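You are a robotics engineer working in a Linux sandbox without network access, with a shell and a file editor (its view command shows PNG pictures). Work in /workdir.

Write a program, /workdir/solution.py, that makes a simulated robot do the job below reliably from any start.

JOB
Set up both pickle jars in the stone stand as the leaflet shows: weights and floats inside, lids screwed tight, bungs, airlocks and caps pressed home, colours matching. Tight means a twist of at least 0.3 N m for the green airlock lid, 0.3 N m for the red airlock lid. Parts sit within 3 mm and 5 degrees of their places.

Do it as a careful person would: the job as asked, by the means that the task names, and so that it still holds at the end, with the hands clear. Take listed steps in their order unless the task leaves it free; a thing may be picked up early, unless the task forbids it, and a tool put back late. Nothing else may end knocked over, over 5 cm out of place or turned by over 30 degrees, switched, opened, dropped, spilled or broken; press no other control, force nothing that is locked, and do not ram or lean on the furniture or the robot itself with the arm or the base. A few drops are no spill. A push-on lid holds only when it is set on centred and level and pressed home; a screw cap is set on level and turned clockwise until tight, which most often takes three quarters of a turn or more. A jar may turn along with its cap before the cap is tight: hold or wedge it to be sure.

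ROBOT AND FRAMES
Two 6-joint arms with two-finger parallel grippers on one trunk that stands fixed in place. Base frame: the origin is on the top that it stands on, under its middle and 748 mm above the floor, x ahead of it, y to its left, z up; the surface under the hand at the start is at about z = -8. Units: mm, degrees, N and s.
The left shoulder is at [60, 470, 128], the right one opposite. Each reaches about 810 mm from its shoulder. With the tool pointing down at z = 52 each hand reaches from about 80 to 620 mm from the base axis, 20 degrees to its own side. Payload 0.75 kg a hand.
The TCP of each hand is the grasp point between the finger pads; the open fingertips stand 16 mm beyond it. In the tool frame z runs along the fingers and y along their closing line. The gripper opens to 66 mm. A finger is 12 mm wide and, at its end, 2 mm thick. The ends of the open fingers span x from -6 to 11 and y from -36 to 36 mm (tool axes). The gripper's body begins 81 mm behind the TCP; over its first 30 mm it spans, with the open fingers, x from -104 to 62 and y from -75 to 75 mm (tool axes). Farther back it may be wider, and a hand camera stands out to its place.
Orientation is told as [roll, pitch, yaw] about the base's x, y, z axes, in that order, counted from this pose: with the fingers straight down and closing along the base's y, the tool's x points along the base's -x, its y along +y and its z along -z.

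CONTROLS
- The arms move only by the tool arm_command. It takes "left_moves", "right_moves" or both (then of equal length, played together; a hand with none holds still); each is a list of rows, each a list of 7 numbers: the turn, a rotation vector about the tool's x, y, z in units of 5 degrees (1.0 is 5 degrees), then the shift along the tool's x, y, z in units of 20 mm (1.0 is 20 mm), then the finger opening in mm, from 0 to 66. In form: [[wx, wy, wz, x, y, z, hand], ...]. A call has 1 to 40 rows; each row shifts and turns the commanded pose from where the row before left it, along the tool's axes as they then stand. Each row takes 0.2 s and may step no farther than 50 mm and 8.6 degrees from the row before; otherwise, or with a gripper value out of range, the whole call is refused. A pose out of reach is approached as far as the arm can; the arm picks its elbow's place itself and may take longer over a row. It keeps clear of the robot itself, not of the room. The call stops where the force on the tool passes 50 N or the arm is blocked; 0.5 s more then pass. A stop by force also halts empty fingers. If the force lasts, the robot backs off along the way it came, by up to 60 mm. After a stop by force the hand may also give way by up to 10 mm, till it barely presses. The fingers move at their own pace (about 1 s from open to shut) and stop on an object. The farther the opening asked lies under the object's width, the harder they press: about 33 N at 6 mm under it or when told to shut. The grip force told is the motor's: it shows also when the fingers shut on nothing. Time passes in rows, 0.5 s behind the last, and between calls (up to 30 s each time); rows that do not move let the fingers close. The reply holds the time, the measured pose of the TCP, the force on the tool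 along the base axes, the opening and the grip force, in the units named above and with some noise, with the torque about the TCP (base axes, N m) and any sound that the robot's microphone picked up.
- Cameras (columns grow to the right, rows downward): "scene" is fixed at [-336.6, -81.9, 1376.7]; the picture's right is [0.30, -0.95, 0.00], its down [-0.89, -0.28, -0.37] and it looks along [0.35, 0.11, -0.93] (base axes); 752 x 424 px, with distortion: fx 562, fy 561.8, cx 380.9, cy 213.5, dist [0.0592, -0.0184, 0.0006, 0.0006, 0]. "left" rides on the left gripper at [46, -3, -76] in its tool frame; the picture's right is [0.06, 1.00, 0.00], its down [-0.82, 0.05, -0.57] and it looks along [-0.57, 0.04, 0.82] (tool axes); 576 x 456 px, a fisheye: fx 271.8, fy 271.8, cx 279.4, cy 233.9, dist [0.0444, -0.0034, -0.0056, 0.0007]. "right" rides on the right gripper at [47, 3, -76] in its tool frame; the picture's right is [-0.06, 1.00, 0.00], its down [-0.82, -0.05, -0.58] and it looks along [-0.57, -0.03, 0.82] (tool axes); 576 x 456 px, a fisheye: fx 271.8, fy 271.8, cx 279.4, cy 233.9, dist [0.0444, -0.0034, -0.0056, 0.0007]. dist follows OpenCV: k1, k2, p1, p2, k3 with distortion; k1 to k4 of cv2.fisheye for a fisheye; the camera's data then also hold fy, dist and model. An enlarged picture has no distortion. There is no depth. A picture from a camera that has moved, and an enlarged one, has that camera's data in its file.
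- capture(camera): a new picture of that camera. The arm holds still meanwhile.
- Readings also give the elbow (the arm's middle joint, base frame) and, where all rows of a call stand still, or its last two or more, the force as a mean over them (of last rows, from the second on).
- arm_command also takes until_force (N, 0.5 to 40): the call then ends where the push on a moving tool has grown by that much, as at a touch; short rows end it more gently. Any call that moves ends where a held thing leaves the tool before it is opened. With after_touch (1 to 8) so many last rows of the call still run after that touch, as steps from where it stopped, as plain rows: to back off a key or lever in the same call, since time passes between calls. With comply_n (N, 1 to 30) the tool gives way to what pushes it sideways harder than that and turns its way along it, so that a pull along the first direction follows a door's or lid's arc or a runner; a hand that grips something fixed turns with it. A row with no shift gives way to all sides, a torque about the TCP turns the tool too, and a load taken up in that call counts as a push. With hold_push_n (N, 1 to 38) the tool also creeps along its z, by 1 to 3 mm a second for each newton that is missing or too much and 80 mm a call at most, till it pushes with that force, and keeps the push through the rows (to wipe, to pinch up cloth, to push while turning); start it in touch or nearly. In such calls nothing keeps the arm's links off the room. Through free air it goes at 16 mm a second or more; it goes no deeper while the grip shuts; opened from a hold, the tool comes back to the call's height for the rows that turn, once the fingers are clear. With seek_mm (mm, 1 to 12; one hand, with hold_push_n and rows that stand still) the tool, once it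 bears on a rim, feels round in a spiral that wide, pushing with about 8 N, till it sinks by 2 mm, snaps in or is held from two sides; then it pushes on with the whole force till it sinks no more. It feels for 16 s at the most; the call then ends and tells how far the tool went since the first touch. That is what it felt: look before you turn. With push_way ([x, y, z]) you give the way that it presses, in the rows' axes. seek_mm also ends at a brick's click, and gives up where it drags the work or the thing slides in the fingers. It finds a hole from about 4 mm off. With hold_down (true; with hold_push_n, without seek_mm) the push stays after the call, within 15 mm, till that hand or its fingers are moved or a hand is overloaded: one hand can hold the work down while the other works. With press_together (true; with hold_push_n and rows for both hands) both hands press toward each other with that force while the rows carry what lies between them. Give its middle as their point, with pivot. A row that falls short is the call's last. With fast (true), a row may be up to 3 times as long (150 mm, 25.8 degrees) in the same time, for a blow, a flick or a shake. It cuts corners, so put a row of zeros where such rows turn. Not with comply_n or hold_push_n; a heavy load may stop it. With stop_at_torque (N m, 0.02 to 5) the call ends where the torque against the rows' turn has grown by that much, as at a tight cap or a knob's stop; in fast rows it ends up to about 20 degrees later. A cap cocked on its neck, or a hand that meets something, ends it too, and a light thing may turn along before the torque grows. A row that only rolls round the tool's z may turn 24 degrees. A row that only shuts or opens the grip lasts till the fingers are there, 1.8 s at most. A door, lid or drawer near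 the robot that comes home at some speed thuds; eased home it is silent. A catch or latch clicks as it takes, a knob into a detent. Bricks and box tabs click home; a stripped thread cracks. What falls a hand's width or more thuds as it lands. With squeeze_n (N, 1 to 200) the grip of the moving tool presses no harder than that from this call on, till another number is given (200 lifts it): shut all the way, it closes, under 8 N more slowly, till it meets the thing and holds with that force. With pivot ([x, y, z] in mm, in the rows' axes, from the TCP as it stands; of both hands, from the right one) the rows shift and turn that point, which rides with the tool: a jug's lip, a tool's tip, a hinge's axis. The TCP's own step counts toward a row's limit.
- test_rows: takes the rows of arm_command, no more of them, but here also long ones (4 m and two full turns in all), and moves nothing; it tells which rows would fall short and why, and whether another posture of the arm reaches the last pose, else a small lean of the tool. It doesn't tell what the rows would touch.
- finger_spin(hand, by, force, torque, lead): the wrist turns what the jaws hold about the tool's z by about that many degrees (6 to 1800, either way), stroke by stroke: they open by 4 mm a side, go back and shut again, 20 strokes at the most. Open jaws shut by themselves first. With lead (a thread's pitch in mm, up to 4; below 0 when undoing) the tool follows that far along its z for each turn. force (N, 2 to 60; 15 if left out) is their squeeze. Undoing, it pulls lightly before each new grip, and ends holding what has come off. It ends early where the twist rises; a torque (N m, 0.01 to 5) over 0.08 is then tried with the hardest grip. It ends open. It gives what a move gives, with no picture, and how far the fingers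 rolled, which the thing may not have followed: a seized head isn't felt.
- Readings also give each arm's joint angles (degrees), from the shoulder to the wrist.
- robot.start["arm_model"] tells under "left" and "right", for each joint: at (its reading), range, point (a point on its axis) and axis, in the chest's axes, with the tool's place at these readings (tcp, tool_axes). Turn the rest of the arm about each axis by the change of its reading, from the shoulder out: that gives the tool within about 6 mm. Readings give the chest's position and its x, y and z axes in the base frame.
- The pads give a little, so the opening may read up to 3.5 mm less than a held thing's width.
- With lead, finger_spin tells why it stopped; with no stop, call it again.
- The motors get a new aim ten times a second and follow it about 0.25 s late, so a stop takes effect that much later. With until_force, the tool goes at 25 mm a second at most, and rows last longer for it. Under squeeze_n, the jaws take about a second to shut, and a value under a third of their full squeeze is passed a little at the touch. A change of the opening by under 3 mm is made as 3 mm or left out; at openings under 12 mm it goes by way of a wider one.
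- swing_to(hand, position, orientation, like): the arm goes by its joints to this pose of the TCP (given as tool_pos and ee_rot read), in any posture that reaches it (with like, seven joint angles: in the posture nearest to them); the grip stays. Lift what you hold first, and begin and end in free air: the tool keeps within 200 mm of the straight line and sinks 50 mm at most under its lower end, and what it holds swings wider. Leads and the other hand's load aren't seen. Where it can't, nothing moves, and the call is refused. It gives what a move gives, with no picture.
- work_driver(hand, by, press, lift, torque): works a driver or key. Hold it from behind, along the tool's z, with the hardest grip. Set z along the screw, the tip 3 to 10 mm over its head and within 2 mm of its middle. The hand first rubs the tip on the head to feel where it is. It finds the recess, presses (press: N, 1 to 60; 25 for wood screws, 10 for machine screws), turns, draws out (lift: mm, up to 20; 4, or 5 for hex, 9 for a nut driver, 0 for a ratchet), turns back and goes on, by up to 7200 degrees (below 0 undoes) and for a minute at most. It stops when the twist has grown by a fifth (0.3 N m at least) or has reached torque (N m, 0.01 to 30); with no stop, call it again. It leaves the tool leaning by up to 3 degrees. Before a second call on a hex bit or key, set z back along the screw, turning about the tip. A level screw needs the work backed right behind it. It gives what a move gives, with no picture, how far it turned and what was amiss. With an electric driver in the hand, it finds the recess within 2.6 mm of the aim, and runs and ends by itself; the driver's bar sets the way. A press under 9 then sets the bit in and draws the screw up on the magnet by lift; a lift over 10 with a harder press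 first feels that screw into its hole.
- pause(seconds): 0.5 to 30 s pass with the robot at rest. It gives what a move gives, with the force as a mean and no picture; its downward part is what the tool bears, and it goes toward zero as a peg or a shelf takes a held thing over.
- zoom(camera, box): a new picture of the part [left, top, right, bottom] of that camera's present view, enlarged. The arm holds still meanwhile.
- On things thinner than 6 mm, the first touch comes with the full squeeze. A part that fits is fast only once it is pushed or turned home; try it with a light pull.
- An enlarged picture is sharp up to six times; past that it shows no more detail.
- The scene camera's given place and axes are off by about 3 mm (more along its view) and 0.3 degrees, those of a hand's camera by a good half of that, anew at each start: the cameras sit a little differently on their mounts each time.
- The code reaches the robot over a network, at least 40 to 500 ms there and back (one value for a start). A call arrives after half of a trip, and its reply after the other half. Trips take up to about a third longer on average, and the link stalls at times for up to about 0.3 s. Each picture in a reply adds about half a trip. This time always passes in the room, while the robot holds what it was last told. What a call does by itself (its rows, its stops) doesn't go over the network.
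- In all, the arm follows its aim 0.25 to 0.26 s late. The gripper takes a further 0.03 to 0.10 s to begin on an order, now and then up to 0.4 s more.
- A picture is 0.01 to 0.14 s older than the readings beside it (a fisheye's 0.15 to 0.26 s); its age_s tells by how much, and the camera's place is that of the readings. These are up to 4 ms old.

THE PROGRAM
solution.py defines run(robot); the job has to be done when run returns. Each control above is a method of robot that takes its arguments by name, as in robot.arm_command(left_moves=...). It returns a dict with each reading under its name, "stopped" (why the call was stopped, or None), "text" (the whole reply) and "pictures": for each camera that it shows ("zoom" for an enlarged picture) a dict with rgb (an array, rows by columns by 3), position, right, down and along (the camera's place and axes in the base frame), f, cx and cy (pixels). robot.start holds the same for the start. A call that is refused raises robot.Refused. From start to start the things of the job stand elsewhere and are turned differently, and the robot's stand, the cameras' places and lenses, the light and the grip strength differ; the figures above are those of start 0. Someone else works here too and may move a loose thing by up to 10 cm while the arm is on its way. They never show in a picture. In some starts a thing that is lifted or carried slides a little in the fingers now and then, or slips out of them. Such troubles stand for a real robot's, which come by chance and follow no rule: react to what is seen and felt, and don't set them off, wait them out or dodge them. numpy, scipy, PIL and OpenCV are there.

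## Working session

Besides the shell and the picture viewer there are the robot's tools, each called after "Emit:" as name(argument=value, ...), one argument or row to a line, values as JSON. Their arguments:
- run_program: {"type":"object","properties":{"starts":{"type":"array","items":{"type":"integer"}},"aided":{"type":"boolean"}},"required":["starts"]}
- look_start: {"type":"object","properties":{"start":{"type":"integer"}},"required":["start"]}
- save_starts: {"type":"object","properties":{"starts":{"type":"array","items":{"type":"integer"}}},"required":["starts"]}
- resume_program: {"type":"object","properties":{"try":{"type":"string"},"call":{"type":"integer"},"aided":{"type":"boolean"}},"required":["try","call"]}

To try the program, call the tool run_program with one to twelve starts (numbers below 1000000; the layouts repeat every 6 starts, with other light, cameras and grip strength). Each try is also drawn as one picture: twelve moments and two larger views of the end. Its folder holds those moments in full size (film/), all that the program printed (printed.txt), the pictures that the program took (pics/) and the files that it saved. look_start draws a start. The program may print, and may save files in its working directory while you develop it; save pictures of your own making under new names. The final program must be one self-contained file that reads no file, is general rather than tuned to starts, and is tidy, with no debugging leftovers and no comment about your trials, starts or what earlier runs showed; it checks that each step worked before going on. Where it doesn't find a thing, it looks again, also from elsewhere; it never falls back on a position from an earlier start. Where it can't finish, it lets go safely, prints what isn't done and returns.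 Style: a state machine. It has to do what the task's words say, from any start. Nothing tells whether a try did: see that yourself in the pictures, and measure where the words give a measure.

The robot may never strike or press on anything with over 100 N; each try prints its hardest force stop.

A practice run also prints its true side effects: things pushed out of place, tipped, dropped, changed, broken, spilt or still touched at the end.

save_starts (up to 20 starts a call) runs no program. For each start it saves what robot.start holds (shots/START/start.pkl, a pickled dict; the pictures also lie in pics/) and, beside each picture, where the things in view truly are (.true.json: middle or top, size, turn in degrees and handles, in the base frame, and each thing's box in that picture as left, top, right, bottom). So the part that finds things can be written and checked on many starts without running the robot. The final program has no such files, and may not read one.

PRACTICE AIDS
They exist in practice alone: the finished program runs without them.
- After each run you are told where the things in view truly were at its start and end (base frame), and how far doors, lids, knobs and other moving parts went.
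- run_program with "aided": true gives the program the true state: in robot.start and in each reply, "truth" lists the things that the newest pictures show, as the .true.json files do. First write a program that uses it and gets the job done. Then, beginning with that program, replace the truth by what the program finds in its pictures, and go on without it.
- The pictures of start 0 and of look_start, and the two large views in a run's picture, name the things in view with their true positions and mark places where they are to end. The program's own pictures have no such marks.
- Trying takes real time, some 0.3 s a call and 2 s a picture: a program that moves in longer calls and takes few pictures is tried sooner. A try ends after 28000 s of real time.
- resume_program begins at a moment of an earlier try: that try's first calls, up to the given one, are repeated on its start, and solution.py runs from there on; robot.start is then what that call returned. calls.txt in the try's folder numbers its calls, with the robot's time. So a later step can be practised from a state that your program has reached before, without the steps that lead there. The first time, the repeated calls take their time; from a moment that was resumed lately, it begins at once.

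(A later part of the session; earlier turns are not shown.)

```bash
cd /workdir; wc -l src/*.py; cat src/f_job.py
```

```text
   99 src/a_head.py
  345 src/b_vision.py
  347 src/c_world.py
  185 src/d_arm.py
   72 src/e_room.py
  551 src/f_job.py
 1599 total
# ---------------------------------------------------------------------------- the job

# rest: the foot's height over the board as laid out; hold: the TCP's height over the foot;
# width and squeeze: of the grip; onto: what the part sits on; mouth and seat: the foot's height
# over that one's foot where it enters and when it is home; short: how far above home it comes
# to lie, or is let go, before it is screwed or pressed or drops.
Handling = collections.namedtuple('Handling', 'rest hold width squeeze onto mouth seat short')
STEPS = {
    'jar': Handling(0, 92, 58, FULL_SQUEEZE, 'stand', STAND_HEIGHT, POCKET_FLOOR, 0),
    'weight': Handling(0, 30, 13, 25, 'jar', 132, 104, 0),
    'lid': Handling(0, 19.5, 58, FULL_SQUEEZE, 'jar', 132, 119, 6),
    'bung': Handling(1.3, 26.5, 25, 7, 'lid', 22, 15, 1.2),
    'airlock': Handling(2, 66, 33, 20, 'bung', 19, 1.6, 1.2),
    'float': Handling(0, 41.5, 22, 12, 'airlock', 73, 33, 17),
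    'cap': Handling(0, 18.5, 39, 20, 'airlock', 73, 64.3, 1.2),
}
# Push fits: the opening of the fingertips that press on the part, and the height they press at.
TAMPING = {'bung': (16, 19), 'airlock': (0, 64), 'cap': (16, 12)}
# Places of the left hand from where it looks for things; the right hand's are mirrored.
LOOKOUTS = [(170, 50, 260), (215, 165, 275), (130, 245, 275), (30, 200, 250), (250, 280, 250),
            (50, 290, 220), (130, 150, 250), (150, 260, 190), (250, 90, 270)]
PADS = np.array([2, 0, 12])  # where a part's axis passes between the pads
# Twists on a lid in N m, as read: with the wrist's own friction.
BINDING, SEALING, TIGHT, HARDEST_TWIST = 0.14, 0.22, 0.35, 0.7
THREAD_PITCH = 4
FREE_THREAD, WHOLE_THREAD = 490, 552  # degrees of the hand: till the seal drags, and to the stop
HARDEST_PUSH, JAR_LOAD, TRIES = 40, 7, 6


class Setback(Exception):
    """A step did not work out."""


class Lost(Setback):
    """The part is not where it was thought to be."""


class Kit:
    """One jar with its parts, and the arm that sets it up."""

    def __init__(self, arm, stand):
        self.arm, self.route, self.stand = arm, Route(arm), stand
        self.parts = {kind: arm.world.new(kind) for kind in STEPS}
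        self.lookouts, self.done = np.array(LOOKOUTS) * (1, arm.outward, 1), []

    def paint(self, colour):
        for part in self.parts.values():
            part.colour = colour

    def base_of(self, part):
        return self.parts.get(STEPS[part.kind].onto, self.stand)

    def socket(self, part, x):
        """The foot of what the part sits on, on the part's axis."""
        pose = self.base_of(part).at(x)
        side = np.sign(pose[1, 0]) * self.arm.outward * (part.kind == 'jar')
        return pose @ frame((side * POCKET_PITCH, 0, 0))

    def travel(self, goal):
        self.arm.restate_aim()
        if self.arm.go(self.route.way_to(goal), rest=3):
            raise Setback('the hand was stopped on its way')

    def go_over(self, x, y, z):
        self.travel(pointing_down((x, y, z), -90 * self.arm.outward))

    def park(self):
        self.go_over(170, 330 * self.arm.outward, max(self.arm.pose[2, 3], 200))


class Job:
    """The state machine: each state does one step and returns the state that comes next."""

    def __init__(self, robot):
        self.robot, self.world = robot, World()
        self.stand = self.world.new('stand')
        self.kits = [Kit(Arm(robot, side, self.world), self.stand) for side in ('left', 'right')]
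        self.plan = [(kit, kind) for kind in STEPS for kit in self.kits]
        self.kit = self.arm = self.part = self.how = None
        self.source = None  # the arm's joint angles where it took the part
        self.grasp = 0.0, 0.0  # the hand's yaw on the part, and its lean
        self.spin = 0.0  # the part's yaw on its base
        self.turned = self.twist = 0.0  # how far and how hard the lid has been turned
        self.setbacks, self.lost = 0, False

    def run(self):
        state = self.survey
        while state is not None:
            state = self.advance(state)

    def advance(self, state):
        try:
            return state()
        except (Setback, self.robot.Refused) as trouble:
            print(f'{self.part or "survey"}: {trouble}')
            self.setbacks, self.lost = self.setbacks + 1, isinstance(trouble, Lost)
            if self.setbacks > TRIES + 1 or self.part is None:
                return self.report
            return self.recover if self.setbacks < TRIES else self.give_up

    # ------------------------------------------------------------------------ looking

    def look(self, *things, points=None):
        """Takes a close picture of these things. Returns for each whether it is there."""
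        if points is None:
            points = np.vstack([thing.corners(10) for thing in things])
        view = self.arm.picture(None if self.part.holder and self.part.kind == 'jar' else points)
        seen = [self.world.observe(view, thing, self.slack(thing)) for thing in things]
        for other in self.world.landmarks(view):
            if other not in things:
                self.world.observe(view, other)
        return seen

    def slack(self, thing):
        """How far the thing may have moved by itself since it was seen last."""
        if thing is self.stand:
            return variances(4, 0, 0, 4)
        if thing.holder:
            return variances(4, 4, 5, 5)
        if thing is self.part and not thing.base:
            return variances(4, 3, 7 if self.setbacks and thing.kind in TAMPING else 1.5, 4)
        return None if thing.base else variances(3, 1, 2 * (thing.kind == 'airlock'), 6)

    def look_round(self, kit, lookouts, wanted, doubt=0.3):
        """Goes from lookout to lookout until each wanted thing has been seen from two of them."""
        sure = set()
        for x, y, z in lookouts:
            kit.go_over(x, y, z)
            view = kit.arm.picture(np.array(list(itertools.product((x - 140, x + 140),
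                                                                   (y - 140, y + 140), (0, 60)))))
            seen = {thing: self.world.observe(view, thing, self.slack(thing) if thing in wanted else None)
                    for thing in self.world.landmarks(view)}
            sure.update(filter(seen.get, seen))
            for thing in wanted:
                if not thing.known or (seen.get(thing) is False and thing not in sure):
                    thing.anchor = None
                    self.find(kit, view, thing, (x, y), doubt)
            if sure.issuperset(wanted):
                return

    def find(self, kit, view, thing, middle, doubt):
        """Searches one picture. The lid tells the colour of its kit."""
        if thing is self.stand:
            self.world.find(view, thing, middle, 200, 0)
        elif thing.colour:
            self.world.find(view, thing, middle, 200, BOARD + STEPS[thing.kind].rest, doubt)
        elif thing.kind == 'lid':
            for colour in ('green', 'red', None):
                kit.paint(colour)
                if colour and self.world.find(view, thing, middle, 200, BOARD, doubt):
                    break

    def find_stand(self, kit):
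        """An empty hand looks for the stand anew; what is set up in it has gone along with it."""
        old = self.stand.pose
        self.stand.anchor = None
        self.look_round(kit, sorted(kit.lookouts, key=lambda at: abs(at[1]))[:4], [self.stand])
        if not self.stand.known:
            self.stand.define(lambda x: old, variances(4, 2, 0.3, 3))
        kit.park()

    # ------------------------------------------------------------------------ the part at hand

    def socket(self):
        return self.kit.socket(self.part, self.world.belief.x)

    def fitting(self, height, turn=0.0):
        """The hand's pose that holds the part on its axis, with its foot at this height."""
        return self.socket() @ upright((0, 0, height), self.spin + turn) @ inverse(self.part.pose)

    def gripping(self, turn, lean):
        """The hand's pose that grips the part, turned from its yaw and leaning about the closing line."""
        pads = pointing_down((0, 0, self.how.hold - PADS[2]), turn)
        return self.part.pose @ pads @ frame(turn=(0, lean * DEG, 0)) @ frame(-PADS)

    def in_socket(self):
        return inverse(self.socket()) @ self.part.place

    def height(self):
        return self.in_socket()[2, 3]

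    def off_axis(self):
        return np.linalg.norm(self.in_socket()[:2, 3])

    def is_in(self):
        """Whether the part has gone into, or over, what it sits on."""
        return self.off_axis() < 5 and -8 < self.height() - self.how.seat < self.how.short + 3

    def sits_right(self):
        return (self.off_axis() < 3 and abs(self.height() - self.how.seat) < 3
                and tilt_of(self.in_socket()) < 5)

    def is_fast(self):
        if self.part.kind == 'lid':
            return self.twist > TIGHT
        return self.part.kind not in TAMPING or 'snap' in self.arm.heard

    def overlap(self):
        """How far the fingertips reach down past the part's top."""
        return self.part.shape.height - self.how.hold + 16

    def carries(self):
        """Whether the part hangs in the fingers, however badly."""
        return self.part.holder and self.arm.opening > SHUT and not self.is_in()

    def check_hold(self, seen=None):
        """seen is what a picture tells of the part in the hand; a bung is squeezed out of shape."""
        soft, excess = self.part.kind == 'bung', self.arm.opening - self.how.width
        if self.arm.opening <= SHUT:
            raise Lost('it is not between the fingers')
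        if excess > 3 or excess < (-12 if soft else -4.5) or (seen is False and not soft):
            raise Lost('it sits wrongly between the fingers')

    def rise(self, height):
        self.arm.go(lifted(self.arm.pose, height), 70)

    def take_hold(self):
        """Shuts the fingers on the part, which from then on is known in the tool's frame."""
        arm, part = self.arm, self.part
        arm.set_grip(0, squeeze_n=self.how.squeeze)
        self.check_hold()

        def in_hand(x):
            pose = inverse(arm.linkage.tool(arm.joints, x)) @ part.at(x)
            pose[1, 3] -= carry(pose, (0, 0, self.how.hold - 8))[1]
            return pose

        part.define(in_hand, variances(0.7, 0.7, 1, 1.5), arm)
        arm.load = JAR_LOAD * (part.kind == 'jar')

    def let_go(self, fall=0.0):
        arm, part = self.arm, self.part
        part.define(lambda x: lifted(arm.linkage.tool(arm.joints, x) @ part.at(x), -fall),
                    variances(1.2, 1.5, 0.7, 2))
        arm.load = 0
        arm.set_grip(min(OPEN, self.how.width + (8 if part.kind == 'weight' else 12)))

    def seat(self, height):
        """From now on the part sits on its base's axis, and moves with the base."""
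        base = self.kit.base_of(self.part)
        pose = inverse(base.pose) @ self.socket() @ frame((0, 0, height))
        play = variances(1, 0.3, 0.3, 1.5) if self.part.kind == 'jar' else variances(0.3, 0.4, 0.4, 0)
        self.part.define(lambda x: pose, play, base=base)

    def push_until_snap(self, pose_at, height, lowest):
        """Pushes harder and harder, until the part is heard to snap home or something slides."""
        for push in range(10, HARDEST_PUSH + 15, 5):
            if 'snap' in self.arm.heard or self.arm.force[2] > HARDEST_PUSH or height() < lowest:
                break
            if self.arm.go(pose_at(height()), 25, push=push):
                break
        hardest = self.arm.force[2]
        self.arm.go(pose_at(height()), 25, push=3)
        return hardest

    # ------------------------------------------------------------------------ states

    def survey(self):
        for kit in self.kits:
            self.world.calibrate_mount(kit.arm.wide_view)
        for kit in sorted(self.kits, key=lambda kit: -abs(kit.arm.pose[1, 3])):
            kit.arm.go(pointing_down((250, 400 * kit.arm.outward, 280), 0))
        for kit in self.kits:
            wanted = [kit.parts[kind] for kind in ('lid', 'cap', 'bung', 'weight', 'float', 'airlock', 'jar')]
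            self.look_round(kit, kit.lookouts, [self.stand, *wanted])
            kit.park()
        return self.next_part if self.stand.known else self.report

    def next_part(self):
        if self.kit is not None:
            self.kit.park()
        if not self.plan:
            return self.report
        self.kit, kind = self.plan.pop(0)
        self.arm, self.part, self.how = self.kit.arm, self.kit.parts[kind], STEPS[kind]
        self.setbacks = self.turned = self.twist = 0
        for thing in self.world.things:
            if thing.base in (None, self.stand):
                thing.loosen(variances(0.5, 0, 0, 0.3))
        return self.approach if self.part.known else self.search

    def search(self):
        """Looks for the part: first over where it was last, then from all the lookouts."""
        lookouts = list(self.kit.lookouts)
        if self.part.known:
            x, y = self.part.place[:2, 3]
            lookouts.sort(key=lambda lookout: np.hypot(lookout[0] - x, lookout[1] - y))
        self.part.anchor = self.part.holder = self.part.base = None
        self.arm.grip, self.arm.load = OPEN, 0
        self.look_round(self.kit, lookouts, [self.part], doubt=6)
        if not self.part.known:
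            raise Lost('it is not to be seen standing upright')
        return self.approach

    def approach(self):
        """Brings the open fingers over the part, and makes sure twice that it is still there."""
        arm, part = self.arm, self.part
        arm.grip = min(OPEN, self.how.width + (12 if part.kind == 'weight' else 20))
        part.loosen(variances(1, 0.3, 1 * (part.kind == 'airlock'), 3))
        leans = [0] if part.kind == 'jar' else (0, -8, 8, -15, 15)
        self.grasp = self.choose(self.gripping, leans,
                                 [part, self.stand, *self.kit.done] if self.is_in() else [part])
        self.kit.travel(drawn_back(self.gripping(*self.grasp), self.overlap() + 50))
        for gap in (10, None):
            if not self.look(part)[0]:
                raise Lost('it is not where it was')
            if gap:
                arm.go(drawn_back(self.gripping(*self.grasp), self.overlap() + gap), 100)
        return self.check if self.sits_right() and self.is_fast() else self.pick

    def choose(self, pose_of, leans, ignored):
        """The turn and lean that give the hand its best pose; a jar is square and has few turns."""
        options = list(itertools.product(range(0, 360, 90 if self.part.kind == 'jar' else 10), leans))
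        choice = self.kit.route.best([pose_of(*option) for option in options],
                                     [0.1 * abs(lean) for _, lean in options], ignored)
        if choice is None:
            raise Setback('the hand cannot get there')
        return options[choice]

    def pick(self):
        arm, goal = self.arm, self.gripping(*self.grasp)
        arm.line_up(drawn_back(goal, self.overlap() + 8), PADS, 1.3, 5)
        if arm.go(drawn_back(goal, 3), 50) or arm.offset(goal, PADS)[2] < -9:
            raise Setback('the fingers met something')
        arm.line_up(goal, PADS, 1, 1.3)
        self.take_hold()
        self.source = arm.joints
        if self.is_in():
            return self.fasten
        self.rise(35)
        self.check_hold(*self.look(self.part))
        return self.bring

    def bring(self):
        """Carries the part over its place, and looks at both from aside and from right above."""
        kit, part, how = self.kit, self.part, self.how
        self.spin = 0
        if part.kind == 'lid':
            self.spin = self.stroke()[0] - yaw_of(self.fitting(0))
        else:
            self.spin, _ = self.choose(lambda turn, _: self.fitting(how.seat, turn), [0],
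                                       [self.stand, *kit.done])
        aside = 25 if part.kind == 'jar' else max(25, 1.5 * part.shape.radius)
        kit.travel(self.fitting(how.mouth + 30) @ frame((-aside, 0, 0)))
        self.check_hold()
        if part.kind != 'jar':
            self.look(self.stand)
        from_aside, held = self.look_at_mouth()
        self.check_hold(held)
        self.arm.go(self.fitting(how.mouth + 13), 70)
        from_above, held = self.look_at_mouth()
        self.check_hold(held)
        if from_above or (from_above is None and from_aside):
            return self.insert
        kit.park()
        self.find_stand(*(other for other in self.kits if other is not kit))
        raise Setback('its place was not where it had been')

    def look_at_mouth(self):
        base = self.kit.base_of(self.part)
        mouth = carry(self.socket(), loop(circle(min(base.shape.radius, 36) + 6, 8), self.how.mouth))
        return self.look(base, self.part, points=np.vstack([mouth, self.part.corners(4)]))

    def insert(self):
        """Lowers the part in small steps, and pushes a little where it stops too early."""
        arm, how, foot = self.arm, self.how, self.part.pose[:3, 3]
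        goal, push = how.seat + how.short, 0
        arm.line_up(self.fitting(how.mouth + 4), foot, rise=2)
        arm.heard = ''
        while self.height() > goal + 0.7 and push <= (3 if self.is_in() else 9):
            before = self.height()
            step = 6 if before > how.mouth - 4 else 11
            tip = foot if before > how.mouth and self.part.kind != 'jar' else None
            arm.go(self.fitting(max(before - step, goal - 1)), 25, tip, push=push)
            push = push + 3 if before - self.height() < 1 else min(push, 3)
        self.check_hold()
        self.look_at_mouth()
        if not self.is_in():
            raise Setback('it did not go in')
        return self.fasten

    def fasten(self):
        if self.part.kind == 'lid':
            return self.screw
        return self.press if self.part.kind in TAMPING else self.release

    def stroke(self):
        """The hand's yaws between which it can turn the lid clockwise."""
        yaws = np.arange(-130, 131, 5)
        spot = carry(self.socket(), (0, 0, self.how.seat + self.how.hold))
        ignored = [self.stand, self.part, *self.kit.done]
        tight = yaws[[self.kit.route.room(pointing_down(spot, yaw), ignored) < 8 for yaw in yaws]]
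        return min([*tight[tight > 30], 135]) - 5, max([*tight[tight < -30], -135]) + 5

    def turn(self, angle, push, **options):
        """Turns the lid clockwise along its thread. Returns why the arm stopped early, or None."""
        before, self.spin = yaw_of(self.arm.pose), yaw_of(self.in_socket())
        stopped = self.arm.go([self.fitting(self.height() - THREAD_PITCH * a / 360, -a)
                               for a in np.linspace(0, angle, int(abs(angle) / 15) + 2)[1:]],
                              200, push=push, **options)
        self.turned += before - yaw_of(self.arm.pose)
        self.check_hold()
        return stopped

    def screw(self):
        """Turns the lid, stroke by stroke, down the part of its thread where it runs freely."""
        arm, (first, last) = self.arm, self.stroke()
        while (left := FREE_THREAD - self.turned) > 5:
            if yaw_of(arm.pose) < last + 10 or tilt_of(arm.pose) > 4:
                self.regrip(min(first, last + left + 110))
            if self.turn(min(yaw_of(arm.pose) - last, left), 3, stop_at_torque=TIGHT):
                break
        return self.tighten

    def tighten(self):
        """Turns on in ever smaller steps as the twist grows. The push keeps the stand from turning."""
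        arm, (first, last), twists = self.arm, self.stroke(), np.zeros(3)
        while not self.at_its_stop(twists) and self.turned < 900:
            recent, before = twists[-2:].max(), yaw_of(arm.pose)
            if recent > BINDING and before > last:
                pads_hold = arm.force[2] < 23 and self.height() > self.how.seat - 1.3
                arm.roll(1.5 if recent > SEALING else 4, 2 * pads_hold)
                self.turned += before - yaw_of(arm.pose)
            elif len(twists) > 4 and self.turned < FREE_THREAD - 30:
                return self.screw
            else:
                if before < last + 45:
                    self.regrip(min(first, last + 120))
                self.turn(10 if max(recent, self.twist) < BINDING else 2, min(13 + 4 * self.setbacks, 21))
            twists = np.r_[twists, arm.torque[2]]
        arm.go(arm.pose, push=0)
        self.twist = twists[-2:].mean()
        if self.twist < BINDING:
            self.turned = 0
        if not self.is_fast():
            raise Setback('it does not get tight')
        return self.release

    def at_its_stop(self, twists):
        """Whether the twist has leapt up, or the seal has been squeezed for all of its way."""
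        leapt = twists[-1] > np.clip(twists[-4:-1].mean() + 0.14, TIGHT + 0.12, HARDEST_TWIST)
        run_out = self.turned > WHOLE_THREAD and twists[-2:].min() > TIGHT
        return leapt or run_out or np.sum(twists > SEALING) > 18

    def regrip(self, yaw):
        arm, how = self.arm, self.how
        arm.go(arm.pose, push=0)
        self.seat(how.seat + max(how.short - THREAD_PITCH * self.turned / 360, 0))
        poses = [self.gripping(a - yaw_of(self.part.pose), 0) for a in np.linspace(yaw_of(arm.pose), yaw, 12)]
        arm.set_grip(OPEN)
        arm.restate_aim()
        arm.go(poses, 210)
        arm.line_up(poses[-1], PADS, 1.2, 1.5)
        self.take_hold()

    def press(self):
        self.arm.set_grip(0, squeeze_n=FULL_SQUEEZE)
        self.push_until_snap(self.fitting, self.height, self.how.seat - 3)
        return self.release

    def release(self):
        if self.part.kind in ('weight', 'float'):
            self.arm.line_up(self.fitting(self.height()), self.part.pose[:3, 3], 1, 3)
        self.let_go(self.height() - self.how.seat)
        if self.part.kind == 'lid':
            self.slip_off()
        self.rise(self.overlap() + 25)
        return self.check

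    def slip_off(self):
        """A fingertip can stay caught in the lid's ribs: frees it in ways that the jar withstands."""
        pose = self.arm.pose @ frame(turn=(0, 0, 12 * DEG))
        self.arm.go(lifted(pose, -5), 40)
        self.arm.go(lifted(pose, 12), 12)

    def check(self):
        stand_seen, seen = self.look(self.stand)[0], self.look(self.part)[0]
        if not (stand_seen and seen and self.sits_right()):
            self.arm.go(lifted(self.arm.pose, 15) @ frame((-25, 0, 0)), 70)
            stand_seen, seen = self.look(self.stand)[0] or stand_seen, self.look(self.part)[0] or seen
        if not stand_seen:
            self.find_stand(self.kit)
        if not seen:
            raise Lost('it is not to be seen in its place')
        if not self.sits_right():
            raise Setback('it does not sit right')
        if not self.is_fast():
            return self.tamp if self.part.kind in TAMPING else self.approach
        self.seat(self.how.seat)
        self.kit.done.append(self.part)
        return self.next_part

    def tamp(self):
        """Presses the part home from above with the fingertips."""
        arm, tip = self.arm, np.array([3.5, 0, 16])
        opening, top = TAMPING[self.part.kind]
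        touch = pointing_down(carry(self.part.pose, (0, 0, top)), yaw_of(arm.pose)) @ frame(-tip)
        arm.set_grip(opening, squeeze_n=FULL_SQUEEZE)
        self.kit.travel(lifted(touch, self.part.shape.height - top + 20))
        arm.go(lifted(touch, self.part.shape.height - top + 6), 50)
        arm.line_up(lifted(touch, 4), tip, 1.4, 2)
        arm.go(lifted(touch, -1), 25, push=0)
        self.push_until_snap(functools.partial(lifted, touch), lambda: -arm.offset(touch, tip)[2], -6)
        self.rise(40)
        arm.set_grip(min(OPEN, self.how.width + 12))
        if 'snap' not in arm.heard:
            raise Setback('it did not snap home')
        return self.check

    def recover(self):
        """Goes on from wherever the part is now."""
        if self.carries():
            if self.off_axis() < 60:
                self.rise(np.clip(self.how.mouth + 15 + 20 * self.lost - self.height(), 5, 40))
            return self.put_back if self.lost else self.bring
        if self.part.holder and self.off_axis() < 8:
            return self.release
        self.arm.set_grip(min(OPEN, self.how.width + 12))
        self.rise(np.clip(260 - self.arm.pose[2, 3], 0, 40))
        return self.search if self.part.holder or self.lost or not self.part.known else self.approach

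    def put_back(self):
        """Lowers the part where it was taken, step by step until it stands, and lets it go."""
        arm, foot, before = self.arm, self.part.pose[:3, 3], np.inf
        goal = arm.linkage.tool(self.source, self.world.belief.x)
        self.kit.travel(lifted(goal, 35))
        arm.line_up(lifted(goal, 30), foot, rise=3)
        while 1.5 < (above := -arm.offset(goal, foot)[2]) < before - 2:
            arm.go(lifted(goal, max(above - 5, 0)), 25, push=0)
            before = above
        self.let_go()
        self.rise(self.overlap() + 25)
        return self.approach if self.setbacks < TRIES else self.next_part

    def give_up(self):
        """Leaves out the rest of this kit, and empties the hand."""
        self.plan = [(kit, kind) for kit, kind in self.plan if kit is not self.kit]
        if self.carries():
            return self.put_back
        if self.part.holder:
            self.let_go()
        self.rise(self.overlap() + 25)
        return self.next_part

    def report(self):
        left = [str(part) for kit in self.kits for part in kit.parts.values() if part not in kit.done]
        print('Not done: ' + ', '.join(left) if left else 'Both jars are set up.')


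def run(robot):
    Job(robot).run()
```

```bash
cd /workdir; cat src/a_head.py src/d_arm.py src/e_room.py
```

```text
"""Sets up two pickle jars in the stone stand, as the leaflet shows.

The arms' readings are off by millimetres and degrees, so all aiming is done with the hand
cameras. The known edges of every part are fitted to each picture, and one Kalman filter
turns these fits into the places of the parts and the errors of both arms. A state machine
then takes each part through find, pick, carry, fit and check, in the leaflet's order.

Units are mm, degrees (radians inside the filter), N and s. Poses are 4 x 4 matrices.
"""
import collections
import functools
import itertools
import re

import cv2
import numpy as np
from scipy.optimize import lsq_linear
from scipy.spatial import ConvexHull
from scipy.spatial.transform import Rotation

DEG = np.pi / 180


# ---------------------------------------------------------------------------- poses

def frame(position=(0, 0, 0), turn=(0, 0, 0)):
    """The pose with this position and rotation vector."""
    pose = np.eye(4)
    pose[:3, :3] = cv2.Rodrigues(np.asarray(turn, float))[0]
    pose[:3, 3] = position
    return pose


def nudge(twist):
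    """The pose for a shift (first three numbers) and a turn (last three)."""
    return frame(twist[:3], twist[3:])


def inverse(pose):
    out = np.eye(4)
    out[:3, :3] = pose[:3, :3].T
    out[:3, 3] = -pose[:3, 3] @ pose[:3, :3]
    return out


def between(a, b):
    """The twist, in a's axes, that nudges pose a to pose b."""
    step = inverse(a) @ b
    return np.r_[step[:3, 3], Rotation.from_matrix(step[:3, :3]).as_rotvec()]


def carry(pose, points):
    return np.asarray(points, float) @ pose[:3, :3].T + pose[:3, 3]


def upright(position, yaw=0.0):
    return frame(position, (0, 0, yaw * DEG))


DOWN = frame(turn=(0, np.pi, 0))


def pointing_down(position, yaw):
    return upright(position, yaw) @ DOWN


def yaw_of(pose):
    return np.arctan2(-pose[0, 1], pose[1, 1]) / DEG


def tilt_of(pose):
    return np.arccos(min(abs(pose[2, 2]), 1)) / DEG


def lifted(pose, height):
    return frame((0, 0, height)) @ pose


def drawn_back(pose, distance):
    """A pose of the tool, moved against the way that its fingers point."""
    return pose @ frame((0, 0, -distance))


def unit(vectors):
    return vectors / (np.linalg.norm(vectors, axis=-1, keepdims=True) + 1e-12)


def slopes(pose_of, x, indices):
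    """How pose_of(x) moves, as a twist in its own axes, with each of these entries of x."""
    back = inverse(pose_of(x))
    out = np.zeros((6, len(x)))
    for i in indices:
        moved = x.copy()
        moved[i] += 1e-5
        step = back @ pose_of(moved)
        out[:, i] = np.r_[step[:3, 3], step[2, 1], step[0, 2], step[1, 0]] / 1e-5
    return out


# ---------------------------------------------------------------------------- moving

OPEN, SHUT, FULL_SQUEEZE = 66, 4, 200


class Arm:
    """Moves one hand to true poses, and takes pictures with its camera.

    Each joint trails its aim: by a sag under the arm's weight, and by a play from friction in
    the way it turns. The aim leads by both, and each free move improves what is known of them.
    """

    # With the upper arm upright, and what is added for each radian that it leans forward.
    SAG = np.array([(0, -0.85, -0.37, 0.1, 0.14, 0), (0, -1, 0, 0, 0, 0)]) * DEG
    PLAY = np.array([(0.14, 0.96, 0.46, 0.1, 0.25, 0.18), (0, 0.56, 0, 0, 0, 0)]) * DEG
    LEAST_TURN = np.array([0.07, 0.08, 0.08, 0.2, 0.2, 0.2]) * DEG
    STIFFNESS = 350e3  # of a large joint, in N mm a radian

    def __init__(self, robot, side, world):
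        self.robot, self.side, self.world = robot, side, world
        self.outward = 1 if side == 'left' else -1
        self.linkage = Linkage(robot.start, side, world.belief)
        self.grip, self.load, self.heard, self.cast = OPEN, 0, '', np.ones(3)
        self.more_sag, self.more_play, self.doubt = np.zeros(6), np.zeros(6), 0.4
        self.adrift = True  # whether the aim is known only roughly
        self.read(robot.start)
        self.aim = self.joints + 0.6 * self.lag(self.joints, 0)
        self.wide_view = View(robot.start['pictures'][side], self, self.joints)
        world.arms.append(self)

    def read(self, reply):
        rough = np.array(reply[self.side + '_joint angles'])[Linkage.JOINTS] * DEG
        self.joints = self.linkage.solve(read_pose(reply, self.side), rough)
        self.opening = reply[self.side + '_opening']
        self.force = np.array(reply[self.side + '_contact_force'])
        self.torque = np.array(reply[self.side + '_ft_torque'])
        if reply.get('stopped'):
            self.guess_aim()

    def guess_aim(self):
        self.aim = self.joints + np.clip(0, self.lag(self.joints, -1), self.lag(self.joints, 1))
        self.adrift, self.doubt = True, 0.4

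    def restate_aim(self):
        """Rows are steps from the last aim, and a stop changes that aim. This sets it outright."""
        if not self.adrift:
            return
        aim = self.linkage.tool(self.aim)
        angles = Rotation.from_matrix((aim @ DOWN)[:3, :3]).as_euler('xyz', degrees=True)
        self.read(self.robot.swing_to(hand=self.side, position=aim[:3, 3].tolist(), orientation=angles.tolist(),
                                      like=np.insert(self.aim / DEG, 2, 0).tolist()))
        self.adrift, self.doubt = False, 0.4

    @property
    def pose(self):
        return self.linkage.tool(self.joints, self.world.belief.x)

    def path(self, goals, speed, tip=None):
        """Joint angles, row by row, along straight ways through the goals; it eases in and out."""
        poses, x = [self.pose, *np.reshape(goals, (-1, 4, 4))], self.world.belief.x
        ways = [between(a, b) for a, b in zip(poses, poses[1:])]
        marks = np.cumsum([0] + [max(np.linalg.norm(way[:3]), np.linalg.norm(way[3:]) / DEG * 6, 1e-3)
                                 for way in ways])
        count = int(np.ceil(1.2 * marks[-1] / (speed * 0.2) + 0.5))
        joints = [self.joints]
        for t in np.arange(1, count + 1) / count:
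            eased = t - 0.2 * np.sin(2 * np.pi * t) / (2 * np.pi)
            leg, part = divmod(np.interp(eased * marks[-1] - 1e-6, marks, range(len(marks))), 1)
            joints.append(self.linkage.solve(poses[int(leg)] @ nudge(ways[int(leg)] * part),
                                             joints[-1], x, tip))
        return np.array(joints)

    def lean(self, push):
        """How far the aim has to lie beyond the joints for the tool to press down this hard."""
        links, tool = self.linkage.chain(self.joints)
        levers = [np.cross(link[:3, :3] @ axis, (tool - link)[:3, 3])[2]
                  for link, axis in zip(links[:3], self.linkage.axes)]
        return -push * np.pad(levers, (0, 3)) / self.STIFFNESS

    def lag(self, joints, way):
        """How far the joints trail their aim at these angles, as they turn this way (1 or -1)."""
        reach, weight = joints[..., 1:2], self.lean(self.load)
        sag = self.SAG[0] + reach * self.SAG[1] - weight + self.more_sag
        play = self.PLAY[0] + reach * self.PLAY[1] + 0.35 * weight + self.more_play
        return sag + way * np.maximum(play, 0.05 * DEG)

    def follow(self, path, push=None, rest=2, **options):
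        """Sends the joints along a path. Returns why the arm stopped early, or None.

        push is the force to end with where the tool is in touch, and None in free air.
        """
        sag, turn = self.lag(path[0], 0), np.ptp(path, axis=0)
        way = np.clip((self.aim - path[0] - sag) / (self.lag(path[0], 1) - sag), -1, 1)
        strain = self.aim - path[0] - self.lag(path[0], way)
        ways = np.where(turn > self.LEAST_TURN, np.sign(np.diff(path, axis=0)), way)
        if push:
            ways[:, 1:3] = np.minimum(ways[:, 1:3] + push / 5, 1)
        if push is None:
            final = strain * (ways[-1] * way > 0) * np.clip(1.5 - turn / (0.6 * DEG), 0, 1)
        else:
            final = self.lean(push)
        aims = path[1:] + self.lag(path[1:], ways) + np.linspace(strain, final, len(path))[1:]
        stopped = self.send([self.aim, *aims], rest, **options)
        if push is None and not stopped:
            miss = (path[-1] + final - self.joints) * (turn > self.LEAST_TURN)
            miss = np.clip(miss, -0.8 * DEG, 0.8 * DEG)
            self.more_sag += (0.2 + self.doubt) * miss
            self.more_play += 0.1 * ways[-1] * miss
            self.doubt *= 0.7
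        return stopped

    def rows(self, aims, rest=0):
        poses = [self.linkage.tool(aim) for aim in aims]
        steps = [between(a, b) for a, b in zip(poses, poses[1:])] + [np.zeros(6)] * rest
        return np.array([[*step[3:] / DEG / 5, *step[:3] / 20, self.grip] for step in steps]).tolist()

    def send(self, aims, rest, **options):
        rows = self.rows(aims, rest)
        for first in range(0, len(rows), 40):
            reply = self.robot.arm_command(**{self.side + '_moves': rows[first:first + 40]}, **options)
            self.aim = aims[min(first + 40, len(aims) - 1)]
            self.heard += str(reply.get('heard') or '')
            for arm in self.world.arms:
                arm.read(reply)
            if reply['stopped']:
                return reply['stopped']
            if short := re.search(r'out of reach.*short by ([\d.]+) mm', reply['text']):
                self.adrift = True
                if float(short[1]) > 2:
                    self.guess_aim()
                    return 'out of reach'
        return None

    def reaches(self, goals):
        path = self.path(goals, 500)
        if path[1:, Linkage.ELBOW].min() < Linkage.STRETCHED + DEG:
            return False
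        rows = self.rows([self.aim, *(path + self.lag(path, 0))[1:]])
        verdict = self.robot.test_rows(**{self.side + '_moves': rows})
        return f'{self.side} hand would fall short' not in verdict

    def go(self, goals, speed=170, tip=None, **options):
        return self.follow(self.path(goals, speed, tip), **options)

    def set_grip(self, opening, **options):
        self.grip = opening
        self.send([self.aim], 1, **options)

    def roll(self, angle, more_push):
        """Turns about the tool's z by the last joint alone, so that push and twist are kept up."""
        way = np.sign(self.linkage.axes[5] @ self.linkage.tool_at_zero[:3, 2])
        step = self.lean(more_push) + (0, 0, 0, 0, 0, way * angle * DEG)
        self.send([self.aim, self.aim + step], 2)

    def offset(self, goal, tip):
        return carry(goal, tip) - carry(self.pose, tip)

    def line_up(self, goal, tip, within=0.6, rise=1.5):
        """Brings a point of the tool to its place at goal. The wrist, which sticks and slips
        most, is left alone once it is nearly right."""
        for _ in range(7):
            off, askew = self.offset(goal, tip), between(self.pose, goal)[3:] / DEG
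            if np.linalg.norm(askew[:2]) > 1 or abs(askew[2]) > 1.5 or abs(off[2]) > max(rise, 3.5):
                self.go(goal, 40)
            elif np.linalg.norm(off[:2]) > within or abs(off[2]) > rise:
                self.go(lifted(goal, -off[2] * (abs(off[2]) < 0.6 * rise)), 20, tip)
            else:
                break

    def picture(self, points=None):
        """The camera's whole view, or its part that shows these points of the room, enlarged."""
        if points is None:
            picture = self.robot.capture(camera=self.side)['pictures'][self.side]
        else:
            camera = self.pose @ self.linkage.mount(self.world.belief.x)
            pixels = np.clip(self.wide_view.project(carry(inverse(camera), points)), 0, self.wide_view.size)
            half = np.clip(np.ptp(pixels, axis=0).max() / 2 + 8, 48, 170)
            middle = np.clip((pixels.min(0) + pixels.max(0)) / 2, half, self.wide_view.size - half)
            box = np.r_[middle - half, middle + half].astype(int).tolist()
            picture = self.robot.zoom(camera=self.side, box=box)['pictures']['zoom']
        joints = self.linkage.solve(camera_pose(picture) @ inverse(self.linkage.lens), self.joints)
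        self.linkage.look_from(joints)
        return View(picture, self, joints)


# ---------------------------------------------------------------------------- keeping clear

class Route:
    """Plans where one hand, with what it carries, can be without touching anything."""

    def __init__(self, arm):
        self.arm, self.world = arm, arm.world

    def slabs(self):
        """The hand as boxes in the tool's axes: x from, x to, half width, height over the TCP."""
        jaw = (self.arm.grip or self.arm.opening) / 2
        slabs = [(-8, 14, jaw + 8, -16), (-22, 21, jaw + 18, 12), (-26, 22, jaw + 45, 32),
                 (20, 66, 25, 55), (-104, 62, 75, 78)]
        for load in self.world.things:
            if load.holder is self.arm:
                size = load.shape.radius + 3
                slabs.append((-size, size, size, -load.pose[2, 3]))
        return np.array(slabs, float)

    def obstacles(self, ignored):
        """Upright cylinders: x, y, radius, top."""
        things = [(*t.pose[:2, 3], t.shape.radius, t.pose[2, 3] + t.shape.height)
                  for t in self.world.things
                  if t.known and t.holder is None and t not in ignored]
        return np.array(things + [(0, 0, 50, 80), (0, 0, 24, 900)])

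    def gaps(self, pose, ignored=()):
        """For each obstacle and slab: the gap sideways, and the TCP height that clears its top."""
        obstacles, (back, front, half, height), slope = self.obstacles(ignored), self.slabs().T, pose[2, 0]
        x, y = ((obstacles[:, :2] - pose[:2, 3]) @ pose[:2, :2]).T[..., None]
        x = x + slope * height
        gaps = np.hypot(x - np.clip(x, back, front), y - np.clip(y, -half, half)) - obstacles[:, 2:3]
        return gaps, obstacles[:, 3:] - height - np.minimum(slope * back, slope * front)

    def room(self, pose, ignored):
        """How much room the hand has at this pose; none where the wrist can't roll that far."""
        gaps, heights = self.gaps(pose, ignored)
        way = pose[:2, 3] - self.arm.linkage.points[0, :2]
        roll = yaw_of(pose) - np.arctan2(way[1], way[0]) / DEG
        return np.maximum(gaps, pose[2, 3] - heights).min() if abs(roll) < 162 else -99

    def best(self, poses, costs, ignored):
        """The number of the cheapest pose that is in reach and has enough room, or None.

        It is best to point the hand's bulk across the table.
        """
        rooms = np.array([self.room(pose, ignored) for pose in poses])
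        askew = np.array([abs(yaw_of(pose) + 90 * self.arm.outward) for pose in poses])
        ranking = [k for k in np.argsort(costs + 0.03 * askew - np.minimum(rooms, 22))
                   if rooms[k] > min(rooms.max() - 3, 3)]
        for margin, k in itertools.product((6, 0), ranking[:60]):
            toward_shoulder = unit(self.arm.linkage.points[0, :2] - poses[k][:2, 3])
            if self.arm.reaches(self.way_to(frame(margin * np.r_[toward_shoulder, -0.5]) @ poses[k])):
                return k
        return None

    def way_to(self, goal):
        """Poses that lead up, across and down to goal."""
        start = self.arm.pose
        count = int(max(np.linalg.norm((goal - start)[:2, 3]) / 25, abs(yaw_of(goal) - yaw_of(start)) / 15))
        poses, height = [], max(start[2, 3], goal[2, 3])
        for t in np.linspace(0, 1, count + 2):
            pose = pointing_down(start[:3, 3] + t * (goal - start)[:3, 3],
                                 yaw_of(start) + t * (yaw_of(goal) - yaw_of(start)))
            while 0 < t < 1 and self.gaps(pose)[0][-1].min() < 8:
                pose[:2, 3] += 3 * unit(pose[:2, 3])
            gaps, heights = self.gaps(pose)
            height = max(height, *(heights[:-1][gaps[:-1] < 25] + 22), 0)
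            poses.append(pose)
        return [lifted(pose, height - pose[2, 3]) for pose in poses] + [goal]
```

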